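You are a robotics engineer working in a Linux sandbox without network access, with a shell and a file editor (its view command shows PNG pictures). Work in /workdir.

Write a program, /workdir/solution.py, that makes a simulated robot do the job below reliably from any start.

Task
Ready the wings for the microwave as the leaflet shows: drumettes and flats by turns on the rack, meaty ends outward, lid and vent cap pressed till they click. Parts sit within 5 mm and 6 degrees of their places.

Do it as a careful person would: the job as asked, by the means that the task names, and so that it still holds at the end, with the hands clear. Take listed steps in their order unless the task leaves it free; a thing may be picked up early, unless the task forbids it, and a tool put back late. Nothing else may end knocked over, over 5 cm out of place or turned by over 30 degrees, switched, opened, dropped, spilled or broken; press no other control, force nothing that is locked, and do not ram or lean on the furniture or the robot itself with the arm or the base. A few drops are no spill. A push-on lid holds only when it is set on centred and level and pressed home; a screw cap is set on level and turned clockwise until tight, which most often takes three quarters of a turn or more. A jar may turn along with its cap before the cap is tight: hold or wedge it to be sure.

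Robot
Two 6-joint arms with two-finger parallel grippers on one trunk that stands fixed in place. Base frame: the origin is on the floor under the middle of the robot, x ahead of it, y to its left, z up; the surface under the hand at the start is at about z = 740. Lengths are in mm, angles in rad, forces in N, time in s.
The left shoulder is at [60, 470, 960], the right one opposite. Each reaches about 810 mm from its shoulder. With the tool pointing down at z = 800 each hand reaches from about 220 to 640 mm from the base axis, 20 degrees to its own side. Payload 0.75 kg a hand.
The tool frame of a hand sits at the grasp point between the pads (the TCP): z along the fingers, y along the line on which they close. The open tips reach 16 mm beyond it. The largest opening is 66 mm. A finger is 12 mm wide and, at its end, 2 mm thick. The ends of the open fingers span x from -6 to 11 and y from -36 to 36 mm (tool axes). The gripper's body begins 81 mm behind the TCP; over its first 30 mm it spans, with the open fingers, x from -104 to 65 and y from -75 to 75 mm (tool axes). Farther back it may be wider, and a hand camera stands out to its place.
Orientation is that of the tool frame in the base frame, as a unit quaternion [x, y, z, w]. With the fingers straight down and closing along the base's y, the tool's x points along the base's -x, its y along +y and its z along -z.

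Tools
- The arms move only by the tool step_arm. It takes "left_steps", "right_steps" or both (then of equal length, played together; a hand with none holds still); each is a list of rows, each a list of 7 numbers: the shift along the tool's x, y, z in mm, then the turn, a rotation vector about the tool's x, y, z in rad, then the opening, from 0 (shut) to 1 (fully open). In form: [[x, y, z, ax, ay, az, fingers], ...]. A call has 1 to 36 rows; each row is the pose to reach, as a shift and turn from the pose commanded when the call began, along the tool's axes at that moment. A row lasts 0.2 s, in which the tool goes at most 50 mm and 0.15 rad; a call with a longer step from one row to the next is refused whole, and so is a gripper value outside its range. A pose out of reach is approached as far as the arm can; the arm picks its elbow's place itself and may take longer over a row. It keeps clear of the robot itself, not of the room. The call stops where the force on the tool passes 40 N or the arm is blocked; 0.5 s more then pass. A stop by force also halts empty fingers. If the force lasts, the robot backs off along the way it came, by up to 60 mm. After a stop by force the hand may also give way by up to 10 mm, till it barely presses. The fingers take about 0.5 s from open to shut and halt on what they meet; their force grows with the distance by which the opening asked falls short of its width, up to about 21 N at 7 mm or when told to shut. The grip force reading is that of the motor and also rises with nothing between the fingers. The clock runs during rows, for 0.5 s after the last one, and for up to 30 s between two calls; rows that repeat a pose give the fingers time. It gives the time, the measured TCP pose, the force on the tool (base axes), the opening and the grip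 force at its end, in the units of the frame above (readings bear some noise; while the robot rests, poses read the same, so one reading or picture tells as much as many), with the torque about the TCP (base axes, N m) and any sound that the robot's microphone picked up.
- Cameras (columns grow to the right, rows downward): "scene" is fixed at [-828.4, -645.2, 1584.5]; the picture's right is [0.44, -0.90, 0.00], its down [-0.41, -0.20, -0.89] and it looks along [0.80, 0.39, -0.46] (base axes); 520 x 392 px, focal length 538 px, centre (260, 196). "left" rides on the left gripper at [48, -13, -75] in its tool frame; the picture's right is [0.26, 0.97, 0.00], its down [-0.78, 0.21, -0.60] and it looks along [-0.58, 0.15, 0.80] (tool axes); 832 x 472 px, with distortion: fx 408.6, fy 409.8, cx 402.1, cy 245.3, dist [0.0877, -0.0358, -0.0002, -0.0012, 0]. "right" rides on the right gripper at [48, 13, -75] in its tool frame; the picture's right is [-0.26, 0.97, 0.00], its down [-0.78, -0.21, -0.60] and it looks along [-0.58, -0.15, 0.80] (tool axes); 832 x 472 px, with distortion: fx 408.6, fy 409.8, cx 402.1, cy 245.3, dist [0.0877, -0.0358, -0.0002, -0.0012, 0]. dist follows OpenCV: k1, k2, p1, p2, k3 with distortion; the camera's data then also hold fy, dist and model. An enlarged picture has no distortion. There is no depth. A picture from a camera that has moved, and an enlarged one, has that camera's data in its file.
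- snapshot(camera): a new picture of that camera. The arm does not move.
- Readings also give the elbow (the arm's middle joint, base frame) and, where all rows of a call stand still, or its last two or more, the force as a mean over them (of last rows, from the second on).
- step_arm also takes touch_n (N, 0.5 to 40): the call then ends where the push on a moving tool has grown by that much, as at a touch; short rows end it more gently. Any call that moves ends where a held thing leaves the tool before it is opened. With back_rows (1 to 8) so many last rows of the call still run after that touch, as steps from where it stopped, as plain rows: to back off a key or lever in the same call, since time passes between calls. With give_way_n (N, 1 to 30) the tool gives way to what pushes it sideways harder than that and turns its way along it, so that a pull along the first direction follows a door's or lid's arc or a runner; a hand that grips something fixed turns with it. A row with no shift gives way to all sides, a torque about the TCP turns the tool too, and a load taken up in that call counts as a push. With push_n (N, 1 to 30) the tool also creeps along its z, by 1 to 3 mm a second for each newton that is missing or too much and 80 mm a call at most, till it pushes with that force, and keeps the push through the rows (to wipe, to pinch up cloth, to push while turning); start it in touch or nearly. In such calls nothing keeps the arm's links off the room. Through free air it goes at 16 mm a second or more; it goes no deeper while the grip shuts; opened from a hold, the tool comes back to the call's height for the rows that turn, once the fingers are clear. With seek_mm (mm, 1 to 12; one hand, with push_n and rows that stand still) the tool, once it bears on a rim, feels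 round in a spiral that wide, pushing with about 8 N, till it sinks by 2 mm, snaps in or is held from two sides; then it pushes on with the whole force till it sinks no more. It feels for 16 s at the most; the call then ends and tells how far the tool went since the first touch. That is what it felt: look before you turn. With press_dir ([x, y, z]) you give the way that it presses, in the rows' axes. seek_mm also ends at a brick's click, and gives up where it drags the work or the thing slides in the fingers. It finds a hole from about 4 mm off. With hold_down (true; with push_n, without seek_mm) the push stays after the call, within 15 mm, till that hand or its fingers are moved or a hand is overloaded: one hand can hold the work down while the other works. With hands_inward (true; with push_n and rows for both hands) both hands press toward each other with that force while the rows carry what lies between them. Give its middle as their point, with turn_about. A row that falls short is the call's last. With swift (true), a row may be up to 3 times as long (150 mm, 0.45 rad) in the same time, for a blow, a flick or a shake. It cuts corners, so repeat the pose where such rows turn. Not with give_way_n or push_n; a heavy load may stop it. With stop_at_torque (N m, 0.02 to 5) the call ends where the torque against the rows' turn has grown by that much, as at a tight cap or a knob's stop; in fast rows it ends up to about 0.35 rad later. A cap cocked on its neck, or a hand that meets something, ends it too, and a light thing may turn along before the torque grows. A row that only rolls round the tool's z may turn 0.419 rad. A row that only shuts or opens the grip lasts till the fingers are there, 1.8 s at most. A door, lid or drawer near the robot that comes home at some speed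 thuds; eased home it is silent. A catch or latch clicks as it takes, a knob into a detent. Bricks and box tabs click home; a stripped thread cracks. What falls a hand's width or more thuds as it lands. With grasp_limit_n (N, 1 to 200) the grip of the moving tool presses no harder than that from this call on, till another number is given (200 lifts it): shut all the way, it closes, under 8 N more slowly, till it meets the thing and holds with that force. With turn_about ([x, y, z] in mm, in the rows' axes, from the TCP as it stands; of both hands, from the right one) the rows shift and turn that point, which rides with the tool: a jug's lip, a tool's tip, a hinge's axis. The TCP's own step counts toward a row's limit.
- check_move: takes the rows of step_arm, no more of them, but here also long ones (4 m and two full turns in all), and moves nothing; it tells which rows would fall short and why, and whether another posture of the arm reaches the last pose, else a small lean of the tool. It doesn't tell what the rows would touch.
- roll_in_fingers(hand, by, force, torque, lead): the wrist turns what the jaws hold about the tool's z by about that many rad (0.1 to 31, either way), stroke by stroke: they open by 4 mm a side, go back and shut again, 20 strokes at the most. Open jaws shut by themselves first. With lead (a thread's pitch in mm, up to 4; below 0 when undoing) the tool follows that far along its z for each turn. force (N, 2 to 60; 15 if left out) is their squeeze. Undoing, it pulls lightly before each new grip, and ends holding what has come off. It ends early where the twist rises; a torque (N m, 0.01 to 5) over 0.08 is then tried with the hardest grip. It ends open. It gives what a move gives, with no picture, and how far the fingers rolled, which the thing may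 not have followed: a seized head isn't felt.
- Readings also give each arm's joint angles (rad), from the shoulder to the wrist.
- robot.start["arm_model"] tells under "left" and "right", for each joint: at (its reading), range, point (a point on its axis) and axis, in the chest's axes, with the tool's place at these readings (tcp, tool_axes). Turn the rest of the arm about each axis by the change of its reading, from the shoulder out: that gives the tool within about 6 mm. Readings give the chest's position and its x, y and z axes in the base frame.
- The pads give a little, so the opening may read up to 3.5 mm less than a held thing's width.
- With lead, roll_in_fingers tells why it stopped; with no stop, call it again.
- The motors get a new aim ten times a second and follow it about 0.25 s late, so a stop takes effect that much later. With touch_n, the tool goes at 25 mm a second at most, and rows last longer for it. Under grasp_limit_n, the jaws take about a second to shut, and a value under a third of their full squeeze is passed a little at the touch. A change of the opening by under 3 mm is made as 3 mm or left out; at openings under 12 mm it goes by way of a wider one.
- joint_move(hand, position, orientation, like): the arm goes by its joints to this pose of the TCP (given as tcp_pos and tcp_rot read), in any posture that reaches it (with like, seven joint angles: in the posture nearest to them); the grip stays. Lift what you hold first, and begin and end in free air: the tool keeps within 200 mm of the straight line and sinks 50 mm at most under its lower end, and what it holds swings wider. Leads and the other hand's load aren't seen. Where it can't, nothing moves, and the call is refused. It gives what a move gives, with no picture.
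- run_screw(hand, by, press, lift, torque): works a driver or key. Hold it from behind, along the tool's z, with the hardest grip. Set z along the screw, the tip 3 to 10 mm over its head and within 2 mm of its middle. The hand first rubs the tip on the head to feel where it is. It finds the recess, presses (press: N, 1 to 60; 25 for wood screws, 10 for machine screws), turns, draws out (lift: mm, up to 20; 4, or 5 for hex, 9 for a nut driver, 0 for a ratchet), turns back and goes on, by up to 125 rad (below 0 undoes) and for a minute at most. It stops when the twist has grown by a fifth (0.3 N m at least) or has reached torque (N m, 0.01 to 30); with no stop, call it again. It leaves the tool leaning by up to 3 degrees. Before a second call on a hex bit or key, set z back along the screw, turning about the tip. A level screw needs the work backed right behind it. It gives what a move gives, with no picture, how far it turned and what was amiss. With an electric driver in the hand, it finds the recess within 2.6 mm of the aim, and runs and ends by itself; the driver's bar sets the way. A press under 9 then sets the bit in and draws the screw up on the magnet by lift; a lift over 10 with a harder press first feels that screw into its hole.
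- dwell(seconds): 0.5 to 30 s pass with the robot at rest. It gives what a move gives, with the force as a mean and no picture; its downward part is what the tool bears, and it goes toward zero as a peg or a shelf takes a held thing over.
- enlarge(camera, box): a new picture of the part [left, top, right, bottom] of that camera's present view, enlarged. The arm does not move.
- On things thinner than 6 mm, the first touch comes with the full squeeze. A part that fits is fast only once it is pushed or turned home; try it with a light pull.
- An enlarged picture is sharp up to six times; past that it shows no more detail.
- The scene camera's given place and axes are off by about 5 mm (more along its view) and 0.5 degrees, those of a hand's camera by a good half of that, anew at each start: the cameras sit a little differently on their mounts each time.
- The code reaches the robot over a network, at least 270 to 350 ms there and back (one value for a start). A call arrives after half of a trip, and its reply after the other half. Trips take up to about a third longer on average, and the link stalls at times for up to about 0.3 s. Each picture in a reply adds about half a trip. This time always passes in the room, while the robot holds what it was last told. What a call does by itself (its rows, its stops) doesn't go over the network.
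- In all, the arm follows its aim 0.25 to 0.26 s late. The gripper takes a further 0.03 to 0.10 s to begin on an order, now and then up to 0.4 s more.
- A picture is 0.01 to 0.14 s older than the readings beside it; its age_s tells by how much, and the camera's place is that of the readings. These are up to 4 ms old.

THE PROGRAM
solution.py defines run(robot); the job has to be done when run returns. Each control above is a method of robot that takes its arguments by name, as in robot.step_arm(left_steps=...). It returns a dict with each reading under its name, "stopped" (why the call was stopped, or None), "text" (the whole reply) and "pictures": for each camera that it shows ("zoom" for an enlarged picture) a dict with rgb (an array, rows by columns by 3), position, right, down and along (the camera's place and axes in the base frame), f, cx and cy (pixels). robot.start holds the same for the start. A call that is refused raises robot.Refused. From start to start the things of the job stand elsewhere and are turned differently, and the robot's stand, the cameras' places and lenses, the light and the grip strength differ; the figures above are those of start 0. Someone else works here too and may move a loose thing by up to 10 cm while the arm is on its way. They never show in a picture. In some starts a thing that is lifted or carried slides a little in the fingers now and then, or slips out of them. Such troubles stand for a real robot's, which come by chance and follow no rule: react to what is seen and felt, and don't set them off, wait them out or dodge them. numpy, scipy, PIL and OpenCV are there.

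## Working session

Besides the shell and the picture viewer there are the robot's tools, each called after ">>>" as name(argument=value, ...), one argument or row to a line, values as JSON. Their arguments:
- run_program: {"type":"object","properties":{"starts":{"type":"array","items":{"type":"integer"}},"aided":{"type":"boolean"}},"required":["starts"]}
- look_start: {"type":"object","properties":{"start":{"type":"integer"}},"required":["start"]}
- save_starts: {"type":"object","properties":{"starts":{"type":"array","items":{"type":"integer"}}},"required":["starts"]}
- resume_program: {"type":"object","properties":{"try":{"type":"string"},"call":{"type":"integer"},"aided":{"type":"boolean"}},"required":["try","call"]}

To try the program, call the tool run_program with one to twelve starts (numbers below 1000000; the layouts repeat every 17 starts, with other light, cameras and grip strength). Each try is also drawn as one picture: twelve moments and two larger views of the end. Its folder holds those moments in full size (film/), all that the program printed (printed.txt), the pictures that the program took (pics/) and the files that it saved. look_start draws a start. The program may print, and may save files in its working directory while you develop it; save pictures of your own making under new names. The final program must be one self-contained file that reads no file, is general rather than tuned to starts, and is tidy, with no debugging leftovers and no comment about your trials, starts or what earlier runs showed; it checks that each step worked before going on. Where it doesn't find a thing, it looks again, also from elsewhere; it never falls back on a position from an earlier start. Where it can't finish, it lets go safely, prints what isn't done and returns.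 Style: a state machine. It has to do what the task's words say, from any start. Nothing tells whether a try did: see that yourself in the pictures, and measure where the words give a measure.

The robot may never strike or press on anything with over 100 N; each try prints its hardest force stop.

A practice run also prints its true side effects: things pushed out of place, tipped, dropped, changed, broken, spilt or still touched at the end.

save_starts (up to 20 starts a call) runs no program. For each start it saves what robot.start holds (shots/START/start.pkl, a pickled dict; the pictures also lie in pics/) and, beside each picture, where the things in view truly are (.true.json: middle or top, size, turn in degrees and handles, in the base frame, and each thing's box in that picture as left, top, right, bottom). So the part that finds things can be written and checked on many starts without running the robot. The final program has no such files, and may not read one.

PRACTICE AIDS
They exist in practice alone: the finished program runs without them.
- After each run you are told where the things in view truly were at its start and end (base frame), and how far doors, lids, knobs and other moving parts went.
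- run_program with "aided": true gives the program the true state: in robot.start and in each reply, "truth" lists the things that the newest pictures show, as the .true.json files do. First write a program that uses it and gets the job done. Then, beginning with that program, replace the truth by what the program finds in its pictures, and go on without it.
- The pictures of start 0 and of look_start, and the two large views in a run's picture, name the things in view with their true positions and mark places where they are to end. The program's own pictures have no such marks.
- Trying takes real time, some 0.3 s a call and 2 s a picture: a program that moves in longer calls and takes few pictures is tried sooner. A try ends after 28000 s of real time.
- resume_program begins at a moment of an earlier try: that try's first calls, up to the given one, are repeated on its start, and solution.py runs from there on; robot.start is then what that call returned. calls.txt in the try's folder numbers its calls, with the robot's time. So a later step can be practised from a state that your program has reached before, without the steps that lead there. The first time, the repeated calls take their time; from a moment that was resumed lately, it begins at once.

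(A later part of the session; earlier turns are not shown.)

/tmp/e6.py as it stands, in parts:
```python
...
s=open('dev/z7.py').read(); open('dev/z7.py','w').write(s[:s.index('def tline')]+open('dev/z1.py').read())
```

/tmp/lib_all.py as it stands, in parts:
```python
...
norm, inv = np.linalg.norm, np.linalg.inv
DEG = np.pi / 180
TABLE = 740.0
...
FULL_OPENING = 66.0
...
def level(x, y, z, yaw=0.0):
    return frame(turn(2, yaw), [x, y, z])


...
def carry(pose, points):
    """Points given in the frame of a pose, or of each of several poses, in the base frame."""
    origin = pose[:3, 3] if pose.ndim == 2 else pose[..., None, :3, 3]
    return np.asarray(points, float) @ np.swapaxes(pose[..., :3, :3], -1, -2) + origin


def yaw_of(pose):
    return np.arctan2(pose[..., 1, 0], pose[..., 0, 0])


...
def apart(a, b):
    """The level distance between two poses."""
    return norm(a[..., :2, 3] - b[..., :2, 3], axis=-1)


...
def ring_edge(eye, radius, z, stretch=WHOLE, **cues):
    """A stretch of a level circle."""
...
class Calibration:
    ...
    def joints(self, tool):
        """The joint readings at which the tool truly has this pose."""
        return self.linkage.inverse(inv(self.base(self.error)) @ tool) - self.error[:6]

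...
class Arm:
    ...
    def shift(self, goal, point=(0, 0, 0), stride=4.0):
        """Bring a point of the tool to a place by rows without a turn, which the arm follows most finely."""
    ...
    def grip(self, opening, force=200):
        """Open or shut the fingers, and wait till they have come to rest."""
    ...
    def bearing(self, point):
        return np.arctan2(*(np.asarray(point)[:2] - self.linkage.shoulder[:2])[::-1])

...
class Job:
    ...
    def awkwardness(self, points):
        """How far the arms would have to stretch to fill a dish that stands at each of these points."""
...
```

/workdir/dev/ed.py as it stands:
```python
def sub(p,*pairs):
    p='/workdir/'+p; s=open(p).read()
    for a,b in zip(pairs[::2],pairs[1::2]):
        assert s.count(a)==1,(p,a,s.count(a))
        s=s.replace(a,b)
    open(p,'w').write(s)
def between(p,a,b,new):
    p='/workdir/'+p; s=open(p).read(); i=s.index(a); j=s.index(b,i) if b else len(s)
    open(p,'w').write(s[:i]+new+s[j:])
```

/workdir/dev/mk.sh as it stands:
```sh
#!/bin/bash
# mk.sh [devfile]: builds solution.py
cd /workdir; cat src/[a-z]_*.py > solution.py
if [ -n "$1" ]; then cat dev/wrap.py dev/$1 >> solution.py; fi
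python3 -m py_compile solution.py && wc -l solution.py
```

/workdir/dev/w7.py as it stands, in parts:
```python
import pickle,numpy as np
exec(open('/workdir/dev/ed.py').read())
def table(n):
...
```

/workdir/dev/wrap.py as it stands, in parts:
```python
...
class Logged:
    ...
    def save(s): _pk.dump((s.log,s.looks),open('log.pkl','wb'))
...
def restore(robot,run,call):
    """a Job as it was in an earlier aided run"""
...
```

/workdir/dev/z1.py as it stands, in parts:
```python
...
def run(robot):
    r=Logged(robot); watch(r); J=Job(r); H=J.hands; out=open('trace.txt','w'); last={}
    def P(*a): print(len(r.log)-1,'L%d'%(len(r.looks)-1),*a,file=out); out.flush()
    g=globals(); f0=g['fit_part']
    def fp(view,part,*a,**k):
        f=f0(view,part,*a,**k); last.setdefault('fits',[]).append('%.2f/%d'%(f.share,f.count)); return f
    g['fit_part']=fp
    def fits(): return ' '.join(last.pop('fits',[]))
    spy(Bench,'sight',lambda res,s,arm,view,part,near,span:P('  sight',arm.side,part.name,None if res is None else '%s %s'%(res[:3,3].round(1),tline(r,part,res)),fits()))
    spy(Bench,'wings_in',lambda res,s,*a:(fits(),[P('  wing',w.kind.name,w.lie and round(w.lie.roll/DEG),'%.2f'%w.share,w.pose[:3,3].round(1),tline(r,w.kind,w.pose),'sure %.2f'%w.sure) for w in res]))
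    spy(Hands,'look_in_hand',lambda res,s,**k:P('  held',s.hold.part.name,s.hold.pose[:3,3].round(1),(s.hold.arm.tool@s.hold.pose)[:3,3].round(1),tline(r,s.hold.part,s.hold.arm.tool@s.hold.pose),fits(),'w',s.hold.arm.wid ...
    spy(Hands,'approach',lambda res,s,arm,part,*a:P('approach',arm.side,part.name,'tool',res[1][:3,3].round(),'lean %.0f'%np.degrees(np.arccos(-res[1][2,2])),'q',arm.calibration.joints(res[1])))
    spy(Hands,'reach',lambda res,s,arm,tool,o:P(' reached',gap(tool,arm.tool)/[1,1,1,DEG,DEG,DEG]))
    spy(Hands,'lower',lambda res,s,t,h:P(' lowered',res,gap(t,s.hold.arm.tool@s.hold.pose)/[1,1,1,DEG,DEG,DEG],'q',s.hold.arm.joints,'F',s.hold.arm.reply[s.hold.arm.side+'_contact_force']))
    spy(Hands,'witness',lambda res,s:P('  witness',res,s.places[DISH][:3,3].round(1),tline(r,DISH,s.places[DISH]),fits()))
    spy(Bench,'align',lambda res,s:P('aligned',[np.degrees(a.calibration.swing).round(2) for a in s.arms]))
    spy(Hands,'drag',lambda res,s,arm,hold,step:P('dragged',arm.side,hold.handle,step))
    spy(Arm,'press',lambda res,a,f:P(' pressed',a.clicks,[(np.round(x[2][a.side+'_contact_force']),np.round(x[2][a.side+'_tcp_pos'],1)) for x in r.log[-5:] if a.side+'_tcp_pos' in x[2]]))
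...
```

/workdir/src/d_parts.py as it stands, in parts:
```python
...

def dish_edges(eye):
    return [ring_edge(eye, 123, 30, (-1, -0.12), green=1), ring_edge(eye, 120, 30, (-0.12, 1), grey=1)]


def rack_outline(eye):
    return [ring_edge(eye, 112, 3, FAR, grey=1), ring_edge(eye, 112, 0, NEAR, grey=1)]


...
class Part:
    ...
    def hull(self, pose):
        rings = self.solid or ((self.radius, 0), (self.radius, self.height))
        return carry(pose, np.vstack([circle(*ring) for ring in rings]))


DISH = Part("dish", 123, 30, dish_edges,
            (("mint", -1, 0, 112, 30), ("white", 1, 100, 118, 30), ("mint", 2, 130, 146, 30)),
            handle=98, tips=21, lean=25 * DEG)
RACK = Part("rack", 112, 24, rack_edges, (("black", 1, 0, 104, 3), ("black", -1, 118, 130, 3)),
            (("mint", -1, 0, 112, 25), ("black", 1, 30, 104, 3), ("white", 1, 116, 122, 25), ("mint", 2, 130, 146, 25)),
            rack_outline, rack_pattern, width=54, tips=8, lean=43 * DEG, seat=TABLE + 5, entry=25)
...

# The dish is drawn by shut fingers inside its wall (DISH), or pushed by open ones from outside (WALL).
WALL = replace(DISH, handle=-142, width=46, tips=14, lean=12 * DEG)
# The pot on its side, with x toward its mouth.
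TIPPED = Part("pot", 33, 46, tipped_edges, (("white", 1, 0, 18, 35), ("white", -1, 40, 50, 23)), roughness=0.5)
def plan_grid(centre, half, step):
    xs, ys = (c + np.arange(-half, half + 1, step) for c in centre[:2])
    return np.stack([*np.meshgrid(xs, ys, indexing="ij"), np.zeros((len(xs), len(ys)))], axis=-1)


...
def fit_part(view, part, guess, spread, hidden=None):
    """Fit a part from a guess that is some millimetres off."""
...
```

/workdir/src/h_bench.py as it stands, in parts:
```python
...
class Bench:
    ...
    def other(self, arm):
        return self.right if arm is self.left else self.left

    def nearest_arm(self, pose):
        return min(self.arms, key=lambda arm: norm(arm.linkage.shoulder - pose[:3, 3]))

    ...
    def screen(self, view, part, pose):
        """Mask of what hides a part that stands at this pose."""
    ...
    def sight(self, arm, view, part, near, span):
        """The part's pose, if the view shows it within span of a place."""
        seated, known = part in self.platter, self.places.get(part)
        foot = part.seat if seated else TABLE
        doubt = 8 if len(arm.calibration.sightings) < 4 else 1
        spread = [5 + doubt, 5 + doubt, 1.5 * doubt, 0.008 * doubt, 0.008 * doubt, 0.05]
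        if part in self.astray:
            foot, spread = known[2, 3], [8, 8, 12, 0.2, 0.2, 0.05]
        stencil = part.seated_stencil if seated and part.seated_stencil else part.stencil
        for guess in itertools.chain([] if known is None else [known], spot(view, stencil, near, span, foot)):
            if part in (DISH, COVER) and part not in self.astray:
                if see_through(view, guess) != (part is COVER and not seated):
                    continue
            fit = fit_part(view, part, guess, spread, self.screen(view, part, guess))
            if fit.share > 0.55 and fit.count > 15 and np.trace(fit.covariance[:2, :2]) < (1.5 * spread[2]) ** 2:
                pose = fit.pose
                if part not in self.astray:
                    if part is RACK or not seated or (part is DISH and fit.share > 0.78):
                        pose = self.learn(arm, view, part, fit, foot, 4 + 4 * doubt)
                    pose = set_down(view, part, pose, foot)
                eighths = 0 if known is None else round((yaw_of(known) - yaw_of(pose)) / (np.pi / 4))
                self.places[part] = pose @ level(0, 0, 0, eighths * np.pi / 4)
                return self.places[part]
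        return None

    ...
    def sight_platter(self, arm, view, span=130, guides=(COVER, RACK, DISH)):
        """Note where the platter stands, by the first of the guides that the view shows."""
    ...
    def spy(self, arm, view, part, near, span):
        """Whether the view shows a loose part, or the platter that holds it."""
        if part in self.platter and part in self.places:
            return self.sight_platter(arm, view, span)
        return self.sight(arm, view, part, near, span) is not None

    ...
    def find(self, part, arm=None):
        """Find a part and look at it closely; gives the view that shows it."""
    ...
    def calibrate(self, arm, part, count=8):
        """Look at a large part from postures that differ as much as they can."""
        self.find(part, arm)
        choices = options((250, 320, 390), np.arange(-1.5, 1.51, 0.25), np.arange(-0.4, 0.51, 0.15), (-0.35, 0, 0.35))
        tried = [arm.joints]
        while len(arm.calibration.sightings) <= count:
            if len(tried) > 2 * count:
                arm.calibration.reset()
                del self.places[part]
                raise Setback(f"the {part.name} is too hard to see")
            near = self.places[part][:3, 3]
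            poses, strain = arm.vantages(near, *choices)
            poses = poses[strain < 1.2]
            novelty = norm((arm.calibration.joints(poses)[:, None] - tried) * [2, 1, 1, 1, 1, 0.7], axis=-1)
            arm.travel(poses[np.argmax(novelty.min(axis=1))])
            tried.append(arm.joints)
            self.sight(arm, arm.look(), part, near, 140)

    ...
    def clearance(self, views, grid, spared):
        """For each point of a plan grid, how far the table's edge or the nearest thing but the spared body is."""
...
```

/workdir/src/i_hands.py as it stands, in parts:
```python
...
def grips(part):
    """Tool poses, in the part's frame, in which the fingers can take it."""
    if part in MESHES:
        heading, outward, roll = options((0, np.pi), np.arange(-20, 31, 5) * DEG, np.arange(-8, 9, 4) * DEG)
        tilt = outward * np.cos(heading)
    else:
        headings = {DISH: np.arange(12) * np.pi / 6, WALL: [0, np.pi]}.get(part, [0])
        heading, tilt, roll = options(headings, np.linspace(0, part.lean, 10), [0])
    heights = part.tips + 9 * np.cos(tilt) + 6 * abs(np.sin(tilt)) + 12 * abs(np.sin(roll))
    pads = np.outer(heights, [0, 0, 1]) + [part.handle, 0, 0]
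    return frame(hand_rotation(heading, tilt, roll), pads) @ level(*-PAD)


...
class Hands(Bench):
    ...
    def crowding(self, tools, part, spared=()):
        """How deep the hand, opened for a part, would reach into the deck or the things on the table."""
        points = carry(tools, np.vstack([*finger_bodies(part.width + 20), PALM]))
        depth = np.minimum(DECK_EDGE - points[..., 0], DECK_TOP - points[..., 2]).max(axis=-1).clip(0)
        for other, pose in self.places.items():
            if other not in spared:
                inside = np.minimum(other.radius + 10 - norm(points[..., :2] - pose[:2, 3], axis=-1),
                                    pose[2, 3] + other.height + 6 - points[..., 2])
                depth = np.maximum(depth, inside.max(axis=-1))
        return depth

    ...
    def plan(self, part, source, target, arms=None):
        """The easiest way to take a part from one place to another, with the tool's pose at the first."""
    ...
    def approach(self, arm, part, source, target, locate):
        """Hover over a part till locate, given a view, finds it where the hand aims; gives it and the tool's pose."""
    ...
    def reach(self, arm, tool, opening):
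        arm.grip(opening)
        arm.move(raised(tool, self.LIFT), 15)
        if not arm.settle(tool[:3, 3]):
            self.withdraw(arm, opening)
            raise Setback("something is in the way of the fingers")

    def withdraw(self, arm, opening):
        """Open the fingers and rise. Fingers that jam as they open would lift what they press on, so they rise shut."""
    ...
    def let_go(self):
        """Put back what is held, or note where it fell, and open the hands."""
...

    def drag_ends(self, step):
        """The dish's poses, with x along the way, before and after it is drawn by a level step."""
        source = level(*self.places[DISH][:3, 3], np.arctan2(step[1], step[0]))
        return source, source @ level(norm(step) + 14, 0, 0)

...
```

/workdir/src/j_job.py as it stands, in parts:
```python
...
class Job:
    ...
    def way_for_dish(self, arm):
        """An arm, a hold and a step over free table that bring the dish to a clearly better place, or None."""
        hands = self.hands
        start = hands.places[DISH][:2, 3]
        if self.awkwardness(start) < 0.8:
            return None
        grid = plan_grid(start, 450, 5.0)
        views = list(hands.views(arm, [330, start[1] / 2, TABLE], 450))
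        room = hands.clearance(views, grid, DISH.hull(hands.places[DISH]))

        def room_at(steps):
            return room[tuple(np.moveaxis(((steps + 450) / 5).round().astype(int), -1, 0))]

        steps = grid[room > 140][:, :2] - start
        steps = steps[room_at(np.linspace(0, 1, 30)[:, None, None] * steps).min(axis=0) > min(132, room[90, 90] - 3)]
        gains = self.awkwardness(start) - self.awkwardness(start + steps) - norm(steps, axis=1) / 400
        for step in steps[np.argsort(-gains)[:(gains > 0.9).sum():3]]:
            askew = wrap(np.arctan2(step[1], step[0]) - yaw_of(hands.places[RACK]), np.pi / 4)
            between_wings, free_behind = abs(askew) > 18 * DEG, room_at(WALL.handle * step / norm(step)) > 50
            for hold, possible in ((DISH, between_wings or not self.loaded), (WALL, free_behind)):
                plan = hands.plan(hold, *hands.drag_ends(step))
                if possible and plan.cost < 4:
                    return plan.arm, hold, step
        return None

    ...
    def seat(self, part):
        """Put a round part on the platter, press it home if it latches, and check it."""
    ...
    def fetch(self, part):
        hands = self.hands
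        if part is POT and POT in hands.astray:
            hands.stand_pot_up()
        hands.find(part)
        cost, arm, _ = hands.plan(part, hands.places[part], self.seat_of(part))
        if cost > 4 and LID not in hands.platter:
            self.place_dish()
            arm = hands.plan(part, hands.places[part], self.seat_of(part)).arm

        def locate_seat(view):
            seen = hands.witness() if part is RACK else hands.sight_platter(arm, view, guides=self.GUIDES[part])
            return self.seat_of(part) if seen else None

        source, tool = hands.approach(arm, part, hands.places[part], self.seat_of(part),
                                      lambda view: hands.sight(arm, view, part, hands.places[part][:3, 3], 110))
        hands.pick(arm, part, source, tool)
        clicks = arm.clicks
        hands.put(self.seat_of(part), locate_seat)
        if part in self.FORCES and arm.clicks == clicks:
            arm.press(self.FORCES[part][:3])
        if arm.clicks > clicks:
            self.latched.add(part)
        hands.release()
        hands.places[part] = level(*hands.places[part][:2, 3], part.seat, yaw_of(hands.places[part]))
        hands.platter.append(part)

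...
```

```bash
cd /workdir; python3 - <<'E'
exec(open('/workdir/dev/ed.py').read())
sub('src/d_parts.py','''def dish_edges(eye):
    return [ring_edge(eye, 123, 30, (-1, -0.12), green=1), ring_edge(eye, 120, 30, (-0.12, 1), grey=1)]
''','''def dish_edges(eye):
    return [ring_edge(eye, 123, 30, (-1, 0.02), green=1), ring_edge(eye, 123, 30, (0.02, 1), grey=-1)]


def filled_dish_edges(eye):
    return [ring_edge(eye, 123, 30, (-1, -0.12), green=1), ring_edge(eye, 120, 30, (-0.12, 1), grey=1)]
''','''# The dish is drawn by shut fingers inside its wall (DISH), or pushed by open ones from outside (WALL).
WALL = replace(DISH, handle=-142, width=46, tips=14, lean=12 * DEG)
''','''FILLED_DISH = replace(DISH, edges=filled_dish_edges)
# The dish is drawn by shut fingers inside its wall (DISH), or pushed by open ones from outside (WALL).
WALL = replace(DISH, handle=-142, width=46, tips=14, lean=12 * DEG)
# The rack is lifted by its hub (RACK), and slid by the two rails of a bay.
RAIL_PAIR = replace(RACK, handle=88, width=45, tips=4.5, lean=30 * DEG)
''')
sub('src/h_bench.py','''        stencil = part.seated_stencil if seated and part.seated_stencil else part.stencil
''','''        stencil = part.seated_stencil if seated and part.seated_stencil else part.stencil
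        shape = FILLED_DISH if part is DISH and RACK in self.platter else part
''','fit = fit_part(view, part, guess, spread, self.screen(view, part, guess))','fit = fit_part(view, shape, guess, spread, self.screen(view, part, guess))',
'if len(tried) > 2 * count:','if len(tried) > 3 * count:')
sub('src/i_hands.py','{DISH: np.arange(12) * np.pi / 6, WALL: [0, np.pi]}','{DISH: np.arange(12) * np.pi / 6, WALL: [0, np.pi], RAIL_PAIR: [np.pi]}',
'            if other not in spared:\n','            if all(other.name != own.name for own in spared):\n')
between('src/i_hands.py','    def drag_ends(self, step):',None,'''    def free_steps(self, arm, part):
        """The level steps by which a round part can slide over bare table, and what room there is at a step."""
        start = self.places[part][:2, 3]
        grid = plan_grid(start, 450, 5.0)
        views = list(self.views(arm, [start[0] - 150, start[1] / 2, TABLE], 450))
        room = self.clearance(views, grid, part.hull(self.places[part]))

        def room_at(steps):
            return room[tuple(np.moveaxis(((steps + 450) / 5).round().astype(int), -1, 0))]

        steps = grid[room > part.radius + 17][:, :2] - start
        tightest = room_at(np.linspace(0, 1, 30)[:, None, None] * steps).min(axis=0)
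        return steps[tightest > min(part.radius + 9, room[90, 90] - 3)], room_at

    def draw_rack_near(self, arm):
        """Slide the rack till the arm reaches its hub."""
        def near_bay(rack):
            eighths = np.round((arm.bearing(rack[:3, 3]) + np.pi - yaw_of(rack)) / (np.pi / 4))
            return rack @ level(0, 0, 0, eighths * np.pi / 4)

        def locate(view):
            rack = self.sight(arm, view, RACK, source[:3, 3], 30)
            return None if rack is None or apart(rack, source) > 30 else near_bay(rack)

        steps = np.vstack([self.free_steps(arm, RACK)[0], [0, 0]])
        source = near_bay(self.places[RACK])
        too_far = np.maximum(0, norm(source[:2, 3] + steps - arm.linkage.shoulder[:2], axis=1) - 680)
        step = np.r_[steps[np.argmin(too_far + norm(steps, axis=1) / 5)], 0]
        if step.any():
            tool = self.approach(arm, RAIL_PAIR, source, level(*step) @ source, locate)[1]
            self.reach(arm, tool, RAIL_PAIR.width + 13)
            arm.grip(0)
            arm.shift(tool[:3, 3] + step, stride=8)
            self.places[RACK] = level(*step) @ self.places[RACK]
            self.withdraw(arm, RAIL_PAIR.width + 13)

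    def drag_ends(self, step):
        """The dish's poses, with x along the way, before and after it is drawn by a level step."""
        source = level(*self.places[DISH][:3, 3], np.arctan2(step[1], step[0]))
        return source, source @ level(norm(step) + 14, 0, 0)

    def drag(self, arm, hold, step):
        """Slide the dish along the table by a step, with the fingers inside it (DISH) or outside (WALL)."""
        source, target = self.drag_ends(step)
        opening = FULL_OPENING * (hold is WALL)

        def locate(view):
            if self.sight_platter(arm, view, 30, (DISH, RACK)) and apart(self.places[DISH], source) < 30:
                return self.drag_ends(step)[0]
            return None

        source, tool = self.approach(arm, hold, source, target, locate)
        self.reach(arm, tool, opening)
        arm.shift(tool[:3, 3] + (norm(step) + 14) * source[:3, 0], stride=8)
        self.places.update({part: level(*step, 0) @ self.places[part] for part in self.platter})
        arm.shift(arm.tool[:3, 3] - 10 * source[:3, 0])
        self.withdraw(arm, opening)
''')
between('src/j_job.py','        grid = plan_grid(start, 450, 5.0)\n','        gains = self','        steps, room_at = hands.free_steps(arm, DISH)\n')
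sub('src/j_job.py','''        hands.find(part)
        cost, arm, _''','''        hands.find(part)
        if part is RACK and hands.plan(RACK, hands.places[RACK], hands.places[RACK]).cost > 3:
            hands.draw_rack_near(hands.nearest_arm(hands.places[RACK]))
            hands.find(RACK)
        cost, arm, _''')
E
sed -n '/def way_for_dish/,/return None$/p' src/j_job.py | head -8; grep -n "start\[0\] - 150" src/*.py
cat > dev/y3.py <<'E'

def run(robot):
    r,J,H=restore(robot,'040_start42',151)
    spy(Hands,'free_steps',lambda res,s,a,p:print('steps',len(res[0])))
    spy(Hands,'approach',lambda res,s,arm,part,*a:print('approach',arm.side,part.name,part.handle,res[1][:3,3],np.arccos(-res[1][2,2])/DEG,arm.calibration.joints(res[1])))
    spy(Arm,'grip',lambda res,a,*k:print('grip',k,a.width,a.tool[:3,3]))
    spy(Hands,'draw_rack_near',lambda res,s,a:print('drawn',s.places[RACK][:3,3],r.truth['crisping rack']))
    for k in range(3):
        try: H.let_go(); print(J.seat(RACK)); break
        except Setback as e: print('setback',e)
    r.save()
E
dev/mk.sh y3.py
```

```text
    def way_for_dish(self, arm):
        """An arm, a hold and a step over free table that bring the dish to a clearly better place, or None."""
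        hands = self.hands
        start = hands.places[DISH][:2, 3]
        if self.awkwardness(start) < 0.8:
            return None
src/i_hands.py:399:        views = list(self.views(arm, [start[0] - 150, start[1] / 2, TABLE], 450))
2077 solution.py
```

```bash
cd /workdir; python3 - <<'E'
exec(open('/workdir/dev/ed.py').read())
sub('src/i_hands.py','''    def free_steps(self, arm, part):
        """The level steps by which a round part can slide over bare table, and what room there is at a step."""
        start = self.places[part][:2, 3]
        grid = plan_grid(start, 450, 5.0)
        views = list(self.views(arm, [start[0] - 150, start[1] / 2, TABLE], 450))
        room = self.clearance(views, grid, part.hull(self.places[part]))
''','''    def free_steps(self, arm, part, middle):
        """The steps by which a part can slide over the bare table around a middle, and what room there is at a step."""
        start = self.places[part][:2, 3]
        grid = plan_grid(start, 450, 5.0)
        room = self.clearance(list(self.views(arm, middle, 450)), grid, part.hull(self.places[part]))
''','''        steps = np.vstack([self.free_steps(arm, RACK)[0], [0, 0]])
        source = near_bay(self.places[RACK])
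''','''        source = near_bay(self.places[RACK])
        steps = np.vstack([self.free_steps(arm, RACK, carry(source, [70, 0, 0]))[0], [0, 0]])
''')
sub('src/j_job.py','hands.free_steps(arm, DISH)','hands.free_steps(arm, DISH, [330, start[1] / 2, TABLE])')
sub('dev/y3.py',"lambda res,s,a,p:","lambda res,s,*a:")
E
dev/mk.sh y3.py
```

```text
2076 solution.py
```

>>> resume_program(
  try="040_start42",
  call=151,
  aided=true,
)

```text
start 42: the program ran to its end; ended at 519 s after 71 calls; force stops 0; side effects: none; picture: runs/041_start42/film.png
truly, at the start (base frame, mm): round baking dish middle [592.0, -114.0, 755.0], turned -164.0 degrees; crisping rack middle [734.0, 224.0, 752.0], turned 176.0 degrees; barbecue drumette middle [436.0, 350.0, 762.0], turned 5.0 degrees; honey wing flat middle [530.0, 287.0, 760.0], turned -2.0 degrees; barbecue drumette middle [438.0, 158.0, 762.0], turned 179.0 degrees; honey wing flat middle [531.0, 223.0, 760.0], turned 3.0 degrees; barbecue drumette middle [436.0, 286.0, 762.0], turned -176.0 degrees; honey wing flat middle [529.0, 351.0, 760.0], turned -4.0 degrees; barbecue drumette middle [438.0, 222.0, 762.0], turned 6.0 degrees; honey wing flat middle [533.0, 159.0, 760.0], turned 177.0 degrees; sauce pot middle [384.0, -172.0, 764.0], turned 144.0 degrees; splash cover middle [655.0, -467.0, 787.0], turned 11.0 degrees; sauce pot lid middle [433.0, -375.0, 751.0], turned 41.0 degrees; vent cap middle [410.0, -553.0, 748.0], turned -108.0 degrees; wing pan middle [484.0, 254.0, 747.0], turned -89.0 degrees
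truly, at the end (base frame, mm): round baking dish middle [468.0, -31.0, 755.0], turned -167.0 degrees; crisping rack middle [467.0, -30.0, 757.0], turned 131.0 degrees; barbecue drumette middle [436.0, 350.0, 762.0], turned 5.0 degrees; honey wing flat middle [530.0, 287.0, 760.0], turned -2.0 degrees; barbecue drumette middle [438.0, 158.0, 762.0], turned 179.0 degrees; honey wing flat middle [531.0, 223.0, 760.0], turned 3.0 degrees; barbecue drumette middle [436.0, 286.0, 762.0], turned -176.0 degrees; honey wing flat middle [529.0, 351.0, 760.0], turned -4.0 degrees; barbecue drumette middle [438.0, 222.0, 762.0], turned 6.0 degrees; honey wing flat middle [533.0, 159.0, 760.0], turned 177.0 degrees; sauce pot middle [384.0, -172.0, 764.0], turned 144.0 degrees; splash cover middle [655.0, -467.0, 787.0], turned 11.0 degrees; sauce pot lid middle [433.0, -375.0, 751.0], turned 41.0 degrees; vent cap middle [410.0, -553.0, 748.0], turned -108.0 degrees; wing pan middle [484.0, 254.0, 747.0], turned -89.0 degrees
steps 2071
approach left rack 88 [654.4  196.78 762.39] 26.666666666666664 [-0.38  1.28  0.66 -0.26  0.82  0.63]
grip (58,) 58.1 [646.4  207.7  810.62]
grip (0,) 44.4 [655.17 196.32 762.86]
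grip (58,) 58.5 [659.86 441.38 763.94]
grip (66.0,) 65.9 [659.87 444.09 797.74]
drawn [718.94 375.15 740.  ] {'name': 'crisping rack', 'centre': [715.0, 375.0, 752.0], 'size': [224.0, 224.0, 24.0], 'yaw': 177.0, 'tilt': 0, 'foot_top_z': [740.0, 764.0]}
approach left rack 0.0 [717.41 375.6  765.88] 28.66666666666666 [-0.15  1.25  0.71  0.03  0.69 -0.  ]
grip (66.0,) 65.9 [705.27 378.87 814.33]
grip (0, 200.0) 52.9 [717.39 375.63 765.36]
grip (66.0,) 65.9 [469.41 -29.04 768.43]
grip (66.0,) 65.9 [472.14 -28.12 805.73]
True
```

```bash
cd /workdir; grep -n -E "STATE|SETBACK|dragged|approach|aligned" runs/034_start42/trace.txt | cut -c1-170 | head -14; grep -E "sight .* dish" runs/034_start42/trace.txt | sed -n '10,24p' | cut -c1-110
```

```text
1:0 L-1 STATE looking round cpu 1
24:76 L21 aligned [np.float64(0.54), np.float64(-1.33)]
31:85 L24 STATE dish in reach cpu 12
36:110 L31 SETBACK the dish is no longer where it was
37:110 L31 STATE dish in reach cpu 13
42:135 L38 aligned [np.float64(0.48), np.float64(-1.32)]
43:135 L38 STATE rack in the dish cpu 14
49:167 L46 aligned [np.float64(0.48), np.float64(-1.33)]
50:167 L46 SETBACK the rack or its place is out of reach
51:167 L46 STATE rack in the dish cpu 16
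57:199 L54 aligned [np.float64(0.48), np.float64(-1.29)]
58:199 L54 SETBACK the rack or its place is out of reach
59:199 L54 STATE rack in the dish cpu 18
65:231 L62 aligned [np.float64(0.51), np.float64(-1.35)]
63 L18   sight right dish [ 587.3 -102.2  740. ] err [-4.7 11.8  0. ] yaw -14.9 tilt 0.0/0 0.96/96
66 L19   sight right dish [ 586.9 -101.8  740. ] err [-5.1 12.2  0. ] yaw -14.8 tilt 0.0/0 0.86/82
71 L20   sight left dish [ 590.2 -119.4  740. ] err [-1.8 -5.4  0. ] yaw -16.0 tilt 0.0/0 0.14/15 0.93/97
76 L21   sight right dish [ 587.1 -102.1  740. ] err [-4.9 11.9  0. ] yaw -16.0 tilt 0.0/0 0.13/13 0.78/77
88 L25   sight right dish [ 595.6 -114.5  740. ] err [ 3.6 -0.5  0. ] yaw -17.4 tilt 0.0/0 0.85/84
101 L29   sight right dish [ 571.8 -145.   740. ] err [6.8 5.  0. ] yaw -15.0 tilt 0.0/0 0.01/1 0.94/60
106 L30   sight right dish None 0.00/0
110 L31   sight right dish None 0.00/0
113 L32   sight right dish [ 540.8 -185.8  740. ] err [2.8 0.2 0. ] yaw -16.0 tilt 0.0/0 0.01/1 1.00/86
125 L36   sight right dish [ 540.8 -186.1  740. ] err [ 2.8 -0.1  0. ] yaw -16.0 tilt 0.0/0 0.96/90
130 L37   sight left dish [ 541.9 -185.3  740. ] err [3.9 0.7 0. ] yaw -16.0 tilt 0.0/0 0.79/85
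135 L38   sight right dish [ 541.3 -185.9  740. ] err [3.3 0.1 0. ] yaw -16.0 tilt 0.0/0 0.98/90
145 L40   sight right dish [ 540.7 -186.   740. ] err [2.7 0.  0. ] yaw -16.0 tilt 0.0/0 0.98/90
157 L44   sight right dish [ 541.1 -185.8  740. ] err [3.1 0.2 0. ] yaw -16.0 tilt 0.0/0 0.97/89
162 L45   sight left dish [ 541.3 -186.   740. ] err [3.3 0.  0. ] yaw -16.0 tilt 0.0/0 0.81/88
```

```bash
cd /workdir; cat > dev/y3.py <<'E'

def run(robot):
    r,J,H=restore(robot,'034_start42',135)
    spy(Hands,'free_steps',lambda res,s,*a:print('steps',len(res[0])))
    spy(Hands,'approach',lambda res,s,arm,part,*a:print('approach',arm.side,part.name,part.handle,res[1][:3,3],np.arccos(-res[1][2,2])/DEG,arm.calibration.joints(res[1])))
    spy(Hands,'drag',lambda res,s,a,h,st:print('dragged',st,s.places[DISH][:3,3],r.truth['round baking dish']['centre'],J.awkwardness(s.places[DISH][:2,3])))
    for f in (J.place_dish,lambda:J.seat(RACK)):
      for k in range(3):
        try: H.let_go(); print(f()); break
        except Setback as e: print('setback',e)
    r.save()
E
dev/mk.sh y3.py
```

```text
2076 solution.py
```

>>> resume_program(
  try="034_start42",
  call=135,
  aided=true,
)

```text
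start 42: the program ran to its end; ended at 622 s after 148 calls; force stops 0; side effects: none; picture: runs/042_start42/film.png
truly, at the start (base frame, mm): round baking dish middle [592.0, -114.0, 755.0], turned -164.0 degrees; crisping rack middle [734.0, 224.0, 752.0], turned 176.0 degrees; barbecue drumette middle [436.0, 350.0, 762.0], turned 5.0 degrees; honey wing flat middle [530.0, 287.0, 760.0], turned -2.0 degrees; barbecue drumette middle [438.0, 158.0, 762.0], turned 179.0 degrees; honey wing flat middle [531.0, 223.0, 760.0], turned 3.0 degrees; barbecue drumette middle [436.0, 286.0, 762.0], turned -176.0 degrees; honey wing flat middle [529.0, 351.0, 760.0], turned -4.0 degrees; barbecue drumette middle [438.0, 222.0, 762.0], turned 6.0 degrees; honey wing flat middle [533.0, 159.0, 760.0], turned 177.0 degrees; sauce pot middle [384.0, -172.0, 764.0], turned 144.0 degrees; splash cover middle [655.0, -467.0, 787.0], turned 11.0 degrees; sauce pot lid middle [433.0, -375.0, 751.0], turned 41.0 degrees; vent cap middle [410.0, -553.0, 748.0], turned -108.0 degrees; wing pan middle [484.0, 254.0, 747.0], turned -89.0 degrees
truly, at the end (base frame, mm): round baking dish middle [469.0, -33.0, 755.0], turned -164.0 degrees; crisping rack middle [469.0, -34.0, 757.0], turned 175.0 degrees; barbecue drumette middle [436.0, 350.0, 762.0], turned 5.0 degrees; honey wing flat middle [530.0, 287.0, 760.0], turned -2.0 degrees; barbecue drumette middle [438.0, 158.0, 762.0], turned 179.0 degrees; honey wing flat middle [531.0, 223.0, 760.0], turned 3.0 degrees; barbecue drumette middle [436.0, 286.0, 762.0], turned -176.0 degrees; honey wing flat middle [529.0, 351.0, 760.0], turned -4.0 degrees; barbecue drumette middle [438.0, 222.0, 762.0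], turned 6.0 degrees; honey wing flat middle [533.0, 159.0, 760.0], turned 177.0 degrees; sauce pot middle [384.0, -172.0, 764.0], turned 144.0 degrees; splash cover middle [655.0, -467.0, 787.0], turned 11.0 degrees; sauce pot lid middle [433.0, -375.0, 751.0], turned 41.0 degrees; vent cap middle [410.0, -553.0, 748.0], turned -108.0 degrees; wing pan middle [484.0, 254.0, 747.0], turned -89.0 degrees
steps 1406
approach right dish 98 [540.34 -88.01 778.88] 25.000000000000004 [ 0.72  1.07  1.02 -0.2   0.63  0.25]
dragged [ 0. 80.] [ 541.34 -105.44  740.  ] [542.0, -116.0, 755.0] 40.24409609072986
steps 1382
approach right dish 98 [495.64 -31.56 778.75] 19.44444444444445 [ 0.78  1.15  0.84  0.05  0.84 -0.37]
dragged [-35.  60.] [510.24 -55.82 740.  ] [516.0, -67.0, 755.0] 22.246386128310483
steps 153
approach right dish 98 [442.63  -4.99 778.24] 11.111111111111107 [ 0.91  1.18  0.76 -0.07  1.02 -0.01]
dragged [-55.  45.] [463.09 -22.52 740.  ] [469.0, -33.0, 755.0] 14.366973549552771
True
steps 1777
approach left rack 0.0 [735.62 225.32 765.16] 43.0 [-0.36  1.39  0.54  0.02  0.48  0.01]
True
```

```bash
cd /workdir; grep -n -E "STATE" runs/040_start51/trace.txt | cut -c1-100 | tail -12; cat dev/z7.py dev/z8.py | grep -v "^exec" | head -60
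```

```text
166:393 L91 STATE drumettes on the rack cpu 69
184:433 L97 STATE drumettes on the rack cpu 74
208:471 L104 STATE drumettes on the rack cpu 83
232:506 L111 STATE drumettes on the rack cpu 91
240:510 L112 STATE flats on the rack cpu 93
264:543 L119 STATE flats on the rack cpu 101
290:581 L126 STATE flats on the rack cpu 109
314:619 L133 STATE flats on the rack cpu 114
338:652 L140 STATE flats on the rack cpu 120
362:684 L147 STATE flats on the rack cpu 127
374:688 L148 STATE cover on the dish cpu 131
388:724 L155 STATE vent cap clicked on cpu 134

def inject(r,J,H,P):
    rng=np.random.default_rng(int(abs(r.start['left_tcp_pos'][0]*10+r.start['right_tcp_pos'][1]*1000))); put=Hands.put; n=[0]
    def f(s,target,locate):
        arm,part=s.hold.arm,s.hold.part
        if part in MESHES and n[0]<4 and rng.random()<.4:
            n[0]+=1; a=s.hold.refuge; u=rng.choice([rng.uniform(0,.8),rng.uniform(.8,1.15),rng.uniform(.8,1.15)])
            place=raised(target,rng.uniform(45,70)); place[:2,3]=a[:2,3]+u*(target[:2,3]-a[:2,3])+rng.normal(0,8,2)
            try: tool=s.stance(place)
            except Setback: tool=raised(arm.tool,40)
            tool=nudged(tool,np.r_[0,0,0,tool[:3,0]*rng.uniform(-.5,.5)+rng.normal(0,.12,3)])
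            if not np.isfinite(arm.strain(tool)): tool=raised(arm.tool,40)
            arm.travel(tool,850); arm.grip(50); arm.move(raised(arm.tool,40)); arm.look()
            t=tru(r,part,tool[:3,3]); P('INJECTED DROP',part.name,'u %.2f'%u,t); print('drop',part.name,t)
            raise Setback('injected')
        return put(s,target,locate)
    Hands.put=f
def tline(r,part,pose):
    t=tru(r,part,pose[:3,3]) if part in MESHES else tru(r,part)
    if t is None: return 'no truth'
    return 'err %s yaw %.1f tilt %.1f/%.0f'%((pose[:3,3]-t[:3]).round(1),np.degrees(wrap(yaw_of(pose)-np.radians(t[3]),2*np.pi if part in MESHES else np.pi/4)),np.degrees(tilt_of(pose)),t[4])
_run=run
def run(robot):
    r=Logged(robot); watch(r); J=Job(r); H=J.hands; out=open('trace.txt','w'); last={}
    def P(*a): print(len(r.log)-1,'L%d'%(len(r.looks)-1),*a,file=out); out.flush()
    g=globals(); f0=g['fit_part']
    def fp(view,part,*a,**k):
        f=f0(view,part,*a,**k); last.setdefault('fits',[]).append('%.2f/%d'%(f.share,f.count)); return f
    g['fit_part']=fp
    def fits(): return ' '.join(last.pop('fits',[]))
    spy(Bench,'sight',lambda res,s,arm,view,part,near,span:P('  sight',arm.side,part.name,None if res is None else '%s %s'%(res[:3,3].round(1),tline(r,part,res)),fits()))
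    spy(Bench,'wings_in',lambda res,s,*a:(fits(),[P('  wing',w.kind.name,w.lie and round(w.lie.roll/DEG),'%.2f'%w.share,w.pose[:3,3].round(1),tline(r,w.kind,w.pose),'sure %.2f'%w.sure) for w in res]))
    spy(Hands,'look_in_hand',lambda res,s,**k:P('  held',s.hold.part.name,s.hold.pose[:3,3].round(1),(s.hold.arm.tool@s.hold.pose)[:3,3].round(1),tline(r,s.hold.part,s.hold.arm.tool@s.hold.pose),fits(),'w',s.hold.arm.width))
    spy(Hands,'approach',lambda res,s,arm,part,*a:P('approach',arm.side,part.name,'tool',res[1][:3,3].round(),'lean %.0f'%np.degrees(np.arccos(-res[1][2,2])),'q',arm.calibration.joints(res[1])))
    spy(Hands,'reach',lambda res,s,arm,tool,o:P(' reached',gap(tool,arm.tool)/[1,1,1,DEG,DEG,DEG]))
    spy(Hands,'lower',lambda res,s,t,h:P(' lowered',res,gap(t,s.hold.arm.tool@s.hold.pose)/[1,1,1,DEG,DEG,DEG],'q',s.hold.arm.joints,'F',s.hold.arm.reply[s.hold.arm.side+'_contact_force']))
    spy(Hands,'witness',lambda res,s:P('  witness',res,s.places[DISH][:3,3].round(1),tline(r,DISH,s.places[DISH]),fits()))
    spy(Bench,'align',lambda res,s:P('aligned',[np.degrees(a.calibration.swing).round(2) for a in s.arms]))
    spy(Hands,'drag',lambda res,s,arm,hold,step:P('dragged',arm.side,hold.handle,step))
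    spy(Arm,'press',lambda res,a,f:P(' pressed',a.clicks,[(np.round(x[2][a.side+'_contact_force']),np.round(x[2][a.side+'_tcp_pos'],1)) for x in r.log[-5:] if a.side+'_tcp_pos' in x[2]]))
    spy(Arm,'take_in',lambda res,a,rep:[P('  !!',x) for x in odd(rep) if x and not x.startswith('stops so')])
    spy(Hands,'berths',lambda res,s,a,*w:P('BERTHS',a.side,len(res[1])))
    spy(Hands,'cramped_plan',lambda res,s,a,w,o:P('CRAMPED',a.side,'%.1f'%res.cost,'obstr %.1f'%s.obstruction(res.tool,w.kind.width+14,w,o),(inv(w.pose)@res.tool)[:3,3],res.tool[:3,2],len(o)))
    spy(Hands,'approach_wing',lambda res,s,*a:P('  ready',res[2],'%.1f'%s.obstruction(res[1],res[0].kind.width+20,res[0],[])))
    spy(Hands,'roll_back',lambda res,s,a,w:P('ROLLED BACK',round(w.lie.roll/DEG)))
    if 'inject' in g: inject(r,J,H,P)
    spy(Job,'move_wing',lambda res,s,w,goal:P('MOVED',w.kind.name,'corrections',s.corrections))
    def wrapstate(name,f):
        def h():
            P('STATE',name,'cpu %.0f'%_tm.process_time())
            try: return f()
            except Setback as e: P('SETBACK',e); raise
        return h
    J.states=[(n,wrapstate(n,f)) for n,f in J.states]
    try: J.run()
    except Exception: _tb.print_exc()
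    finally: r.save(); print('calls',len(r.log),'looks',len(r.looks),'clock',H.left.reply['clock'],H.right.reply['clock'])

def inject(r,J,H,P):
    rng=np.random.default_rng(int(abs(r.start['left_tcp_pos'][0]*10+r.start['right_tcp_pos'][1]*1000))); lay=Job.lay; n=[0]; when=rng.integers(2,7)
```

```bash
cd /workdir; cat > dev/y3.py <<'E'

def run(robot):
    r,J,H=restore(robot,'040_start51',506)
    spy(Hands,'approach',lambda res,s,arm,part,*a:print('approach',arm.side,part.name,part.handle,res[1][:3,3],np.arccos(-res[1][2,2])/DEG,arm.calibration.joints(res[1])))
    spy(Hands,'drag',lambda res,s,a,h,st:print('dragged',st,s.places[DISH][:3,3],r.truth['round baking dish']['centre'],r.truth['round baking dish']['yaw']))
    for step in ((70,10),(-80,-10),(40,60),(0,-70)):
        try:
            step=np.array(step,float); H.find(DISH); print('from',r.truth['round baking dish']['centre'])
            plan=H.plan(WALL,*H.drag_ends(step)); print(plan.cost,plan.arm.side)
            if plan.cost<4: H.drag(plan.arm,WALL,step)
        except Setback as e: print('setback',e); H.let_go()
    H.find(DISH)
    r.save()
E
dev/mk.sh y3.py
```

```text
2078 solution.py
```

>>> resume_program(
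  try="040_start51",
  call=506,
  aided=true,
)

```text
start 51: the program ran to its end; ended at 1349 s after 69 calls; force stops 0; side effects: none; picture: runs/043_start51/film.png
truly, at the start (base frame, mm): round baking dish middle [565.0, 3.0, 755.0], turned -2.0 degrees; crisping rack middle [681.0, 302.0, 752.0], turned -73.0 degrees; barbecue drumette middle [367.0, 396.0, 762.0], turned 4.0 degrees; honey wing flat middle [460.0, 332.0, 760.0], turned -3.0 degrees; barbecue drumette middle [365.0, 204.0, 762.0], turned 178.0 degrees; honey wing flat middle [460.0, 268.0, 760.0], turned 2.0 degrees; barbecue drumette middle [365.0, 332.0, 762.0], turned -177.0 degrees; honey wing flat middle [460.0, 396.0, 760.0], turned -5.0 degrees; barbecue drumette middle [367.0, 268.0, 762.0], turned 5.0 degrees; honey wing flat middle [461.0, 204.0, 760.0], turned 176.0 degrees; sauce pot middle [330.0, 114.0, 764.0], turned -52.0 degrees; splash cover middle [507.0, -311.0, 787.0], turned -84.0 degrees; sauce pot lid middle [307.0, -293.0, 751.0], turned 78.0 degrees; vent cap middle [322.0, -386.0, 748.0], turned -169.0 degrees; wing pan middle [413.0, 300.0, 747.0], turned -90.0 degrees
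truly, at the end (base frame, mm): round baking dish middle [521.0, -21.0, 755.0], turned -1.0 degrees; crisping rack middle [520.0, -24.0, 757.0], turned -71.0 degrees; barbecue drumette middle [543.0, -91.0, 767.0], turned 109.0 degrees; honey wing flat middle [460.0, 332.0, 760.0], turned -3.0 degrees; barbecue drumette middle [498.0, 43.0, 767.0], turned -70.0 degrees; honey wing flat middle [460.0, 268.0, 760.0], turned 2.0 degrees; barbecue drumette middle [452.0, -48.0, 767.0], turned 22.0 degrees; honey wing flat middle [460.0, 396.0, 760.0], turned -5.0 degrees; barbecue drumette middle [589.0, -2.0, 767.0], turned -158.0 degrees; honey wing flat middle [461.0, 204.0, 760.0], turned 176.0 degrees; sauce pot middle [520.0, -24.0, 773.0], turned -50.0 degrees; splash cover middle [507.0, -311.0, 787.0], turned -84.0 degrees; sauce pot lid middle [520.0, -24.0, 802.0], turned 81.0 degrees; vent cap middle [322.0, -386.0, 748.0], turned -169.0 degrees; wing pan middle [413.0, 300.0, 747.0], turned -90.0 degrees; leaflet middle [859.0, -149.0, 873.0], turned -96.0 degrees
from [413.0, -36.0, 755.0]
0.27000122028686535 right
approach right dish -142 [274.02 -57.55 770.  ] 0.0 [1.08 0.86 1.39 0.04 0.89 0.93]
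dragged [70. 10.] [482.62 -27.75 740.  ] [470.0, -21.0, 755.0] -2.0
from [470.0, -21.0, 755.0]
inf left
from [470.0, -21.0, 755.0]
3.058122337195055 right
approach right dish -142 [ 390.23 -142.95  770.  ] 0.0 [0.77 0.86 1.39 0.04 0.89 2.92]
dragged [40. 60.] [510.11  36.86 740.  ] [511.0, 34.0, 755.0] -2.0
from [511.0, 34.0, 755.0]
0.2946504524786409 left
approach left dish -142 [511.05 173.89 770.67] 5.333333333333305 [-0.55  1.05  1.02 -0.1   1.03  1.02]
dragged [  0. -70.] [511.05 -36.77 740.  ] [521.0, -21.0, 755.0] -1.0
```

```bash
cd /workdir; cat dev/slips.py; python3 dev/slips.py 0 2>&1 | cut -c1-200 | tail -50; grep -h "SETBACK" runs/0[34]*/trace.txt | cut -d' ' -f4- | sort | uniq -c | sort -rn
```

```text
import pickle,glob,numpy as np,sys
for d in sorted(sum((glob.glob('/workdir/runs/%s*'%a) for a in sys.argv[1:]),[])):
    try: log,looks=pickle.load(open(d+'/log.pkl','rb'))
    except Exception: continue
    for i,(n,k,r) in enumerate(log):
        if 'left the tool' in (r.get('stopped') or ''):
            h='left' if 'left hand' in r['stopped'] else 'right'; p=np.array(r[h+'_tcp_pos'])
            for n2,k2,r2 in log[i:]:
                T=r2.get('truth')
                if T and n2=='snapshot':
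                    ws=[t for t in T if 'wing flat' in t['name'] or 'drumette' in t['name']]; dish=[t for t in T if 'dish' in t['name']]
                    if ws and dish:
                        t=min(ws,key=lambda t:np.linalg.norm(t['centre'][:2]-p[:2])); v=np.array(t['centre'][:2])-dish[0]['centre'][:2]
                        print(d[-11:],i,h,'tcp',p.round(),'r_tcp %.0f'%np.linalg.norm(p[:2]-dish[0]['centre'][:2]),t['name'],t['centre'],'r %.0f'%np.linalg.norm(v),'yaw-in %.0f'%((t['yaw']-np.degrees(np.arctan2(v[1],v[0])))%360-180),'tilt',t['tilt']); break
/021_start8 694 left tcp [528. 222. 797.] r_tcp 282 honey wing flat [522.0, 221.0, 760.0] r 280 yaw-in 106 tilt 0
022_start20 320 left tcp [320. 322. 857.] r_tcp 315 barbecue drumette [326.0, 330.0, 762.0] r 322 yaw-in -85 tilt 0
024_start27 388 left tcp [316. 397. 856.] r_tcp 393 barbecue drumette [291.0, 406.0, 762.0] r 406 yaw-in 79 tilt 0
025_start22 405 right tcp [406. -83. 855.] r_tcp 56 barbecue drumette [405.0, -93.0, 764.0] r 63 yaw-in -5 tilt 97
031_start30 571 left tcp [324.  92. 797.] r_tcp 160 barbecue drumette [340.0, 111.0, 753.0] r 168 yaw-in 97 tilt 98
031_start30 717 left tcp [467. 287. 855.] r_tcp 330 honey wing flat [469.0, 297.0, 760.0] r 340 yaw-in 94 tilt 0
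031_start39 691 right tcp [517. -84. 797.] r_tcp 81 barbecue drumette [502.0, -84.0, 767.0] r 73 yaw-in 52 tilt 107
031_start39 823 right tcp [553. -36. 784.] r_tcp 89 honey wing flat [519.0, 243.0, 760.0] r 269 yaw-in -82 tilt 0
032_start22 1023 right tcp [402.  23. 806.] r_tcp 77 honey wing flat [399.0, 22.0, 765.0] r 79 yaw-in 1 tilt 0
032_start39 1038 right tcp [ 478. -215.  790.] r_tcp 172 barbecue drumette [482.0, -198.0, 762.0] r 156 yaw-in -17 tilt 111
032_start39 1152 right tcp [ 478. -209.  878.] r_tcp 166 barbecue drumette [474.0, -204.0, 753.0] r 160 yaw-in 179 tilt 98
032_start39 1434 right tcp [401. -72. 856.] r_tcp 58 barbecue drumette [380.0, -40.0, 767.0] r 73 yaw-in 3 tilt 0
033_start35 421 right tcp [281. -65. 799.] r_tcp 84 barbecue drumette [293.0, -64.0, 767.0] r 72 yaw-in 4 tilt 0
034_start43 251 right tcp [ 306. -176.  843.] r_tcp 197 barbecue drumette [324.0, 241.0, 762.0] r 242 yaw-in -101 tilt 0
034_start44 195 right tcp [ 309. -104.  844.] r_tcp 166 barbecue drumette [296.0, 227.0, 762.0] r 196 yaw-in -115 tilt 0
034_start45 492 right tcp [353.  18. 852.] r_tcp 87 barbecue drumette [358.0, 13.0, 767.0] r 80 yaw-in -3 tilt 0
035_start43 20 right tcp [ 307. -178.  840.] r_tcp 198 barbecue drumette [324.0, 241.0, 762.0] r 242 yaw-in -101 tilt 0
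     22 injected
     20 the rack or its place is out of reach
     10 the cover is no longer where it was
      9 the pot is not to be seen
      7 the wings on the rack are not clearly seen
      7 the drumette is no longer where it was
      6 the fingers missed the drumette
      5 the drumette or its place is out of reach
      3 step_arm was refused: row 1 steps farther than a row can; nothing moved
      2 the right arm stopped: stopped in row 3 (right hand): the held thing left the tool; the commanded pose is now the measured one
      2 the dish is too hard to see
      1 the right arm stopped: stopped in row 8 (right hand): the held thing left the tool; the commanded pose is now the measured one
      1 the right arm stopped: stopped in row 7 (right hand): the held thing left the tool; the commanded pose is now the measured one
      1 the right arm stopped: stopped in row 4 (right hand): the held thing left the tool; the commanded pose is now the measured one
      1 the right arm stopped: stopped in row 17 (right hand): the held thing left the tool; the commanded pose is now the measured one
      1 the right arm stopped: stopped in row 11 (right hand): the held thing left the tool; the commanded pose is now the measured one
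      1 the right arm stopped: stopped in row 10 (right hand): the held thing left the tool; the commanded pose is now the measured one
      1 the place for the drumette is out of reach
      1 the left arm stopped: stopped in row 8 (left hand): the held thing left the tool; the commanded pose is now the measured one
      1 the left arm stopped: out of reach
      1 the flat is no longer where it was
      1 the fingers missed the rack
      1 the fingers missed the flat
      1 the dish is no longer where it was
      1 something is in the way of the fingers
```

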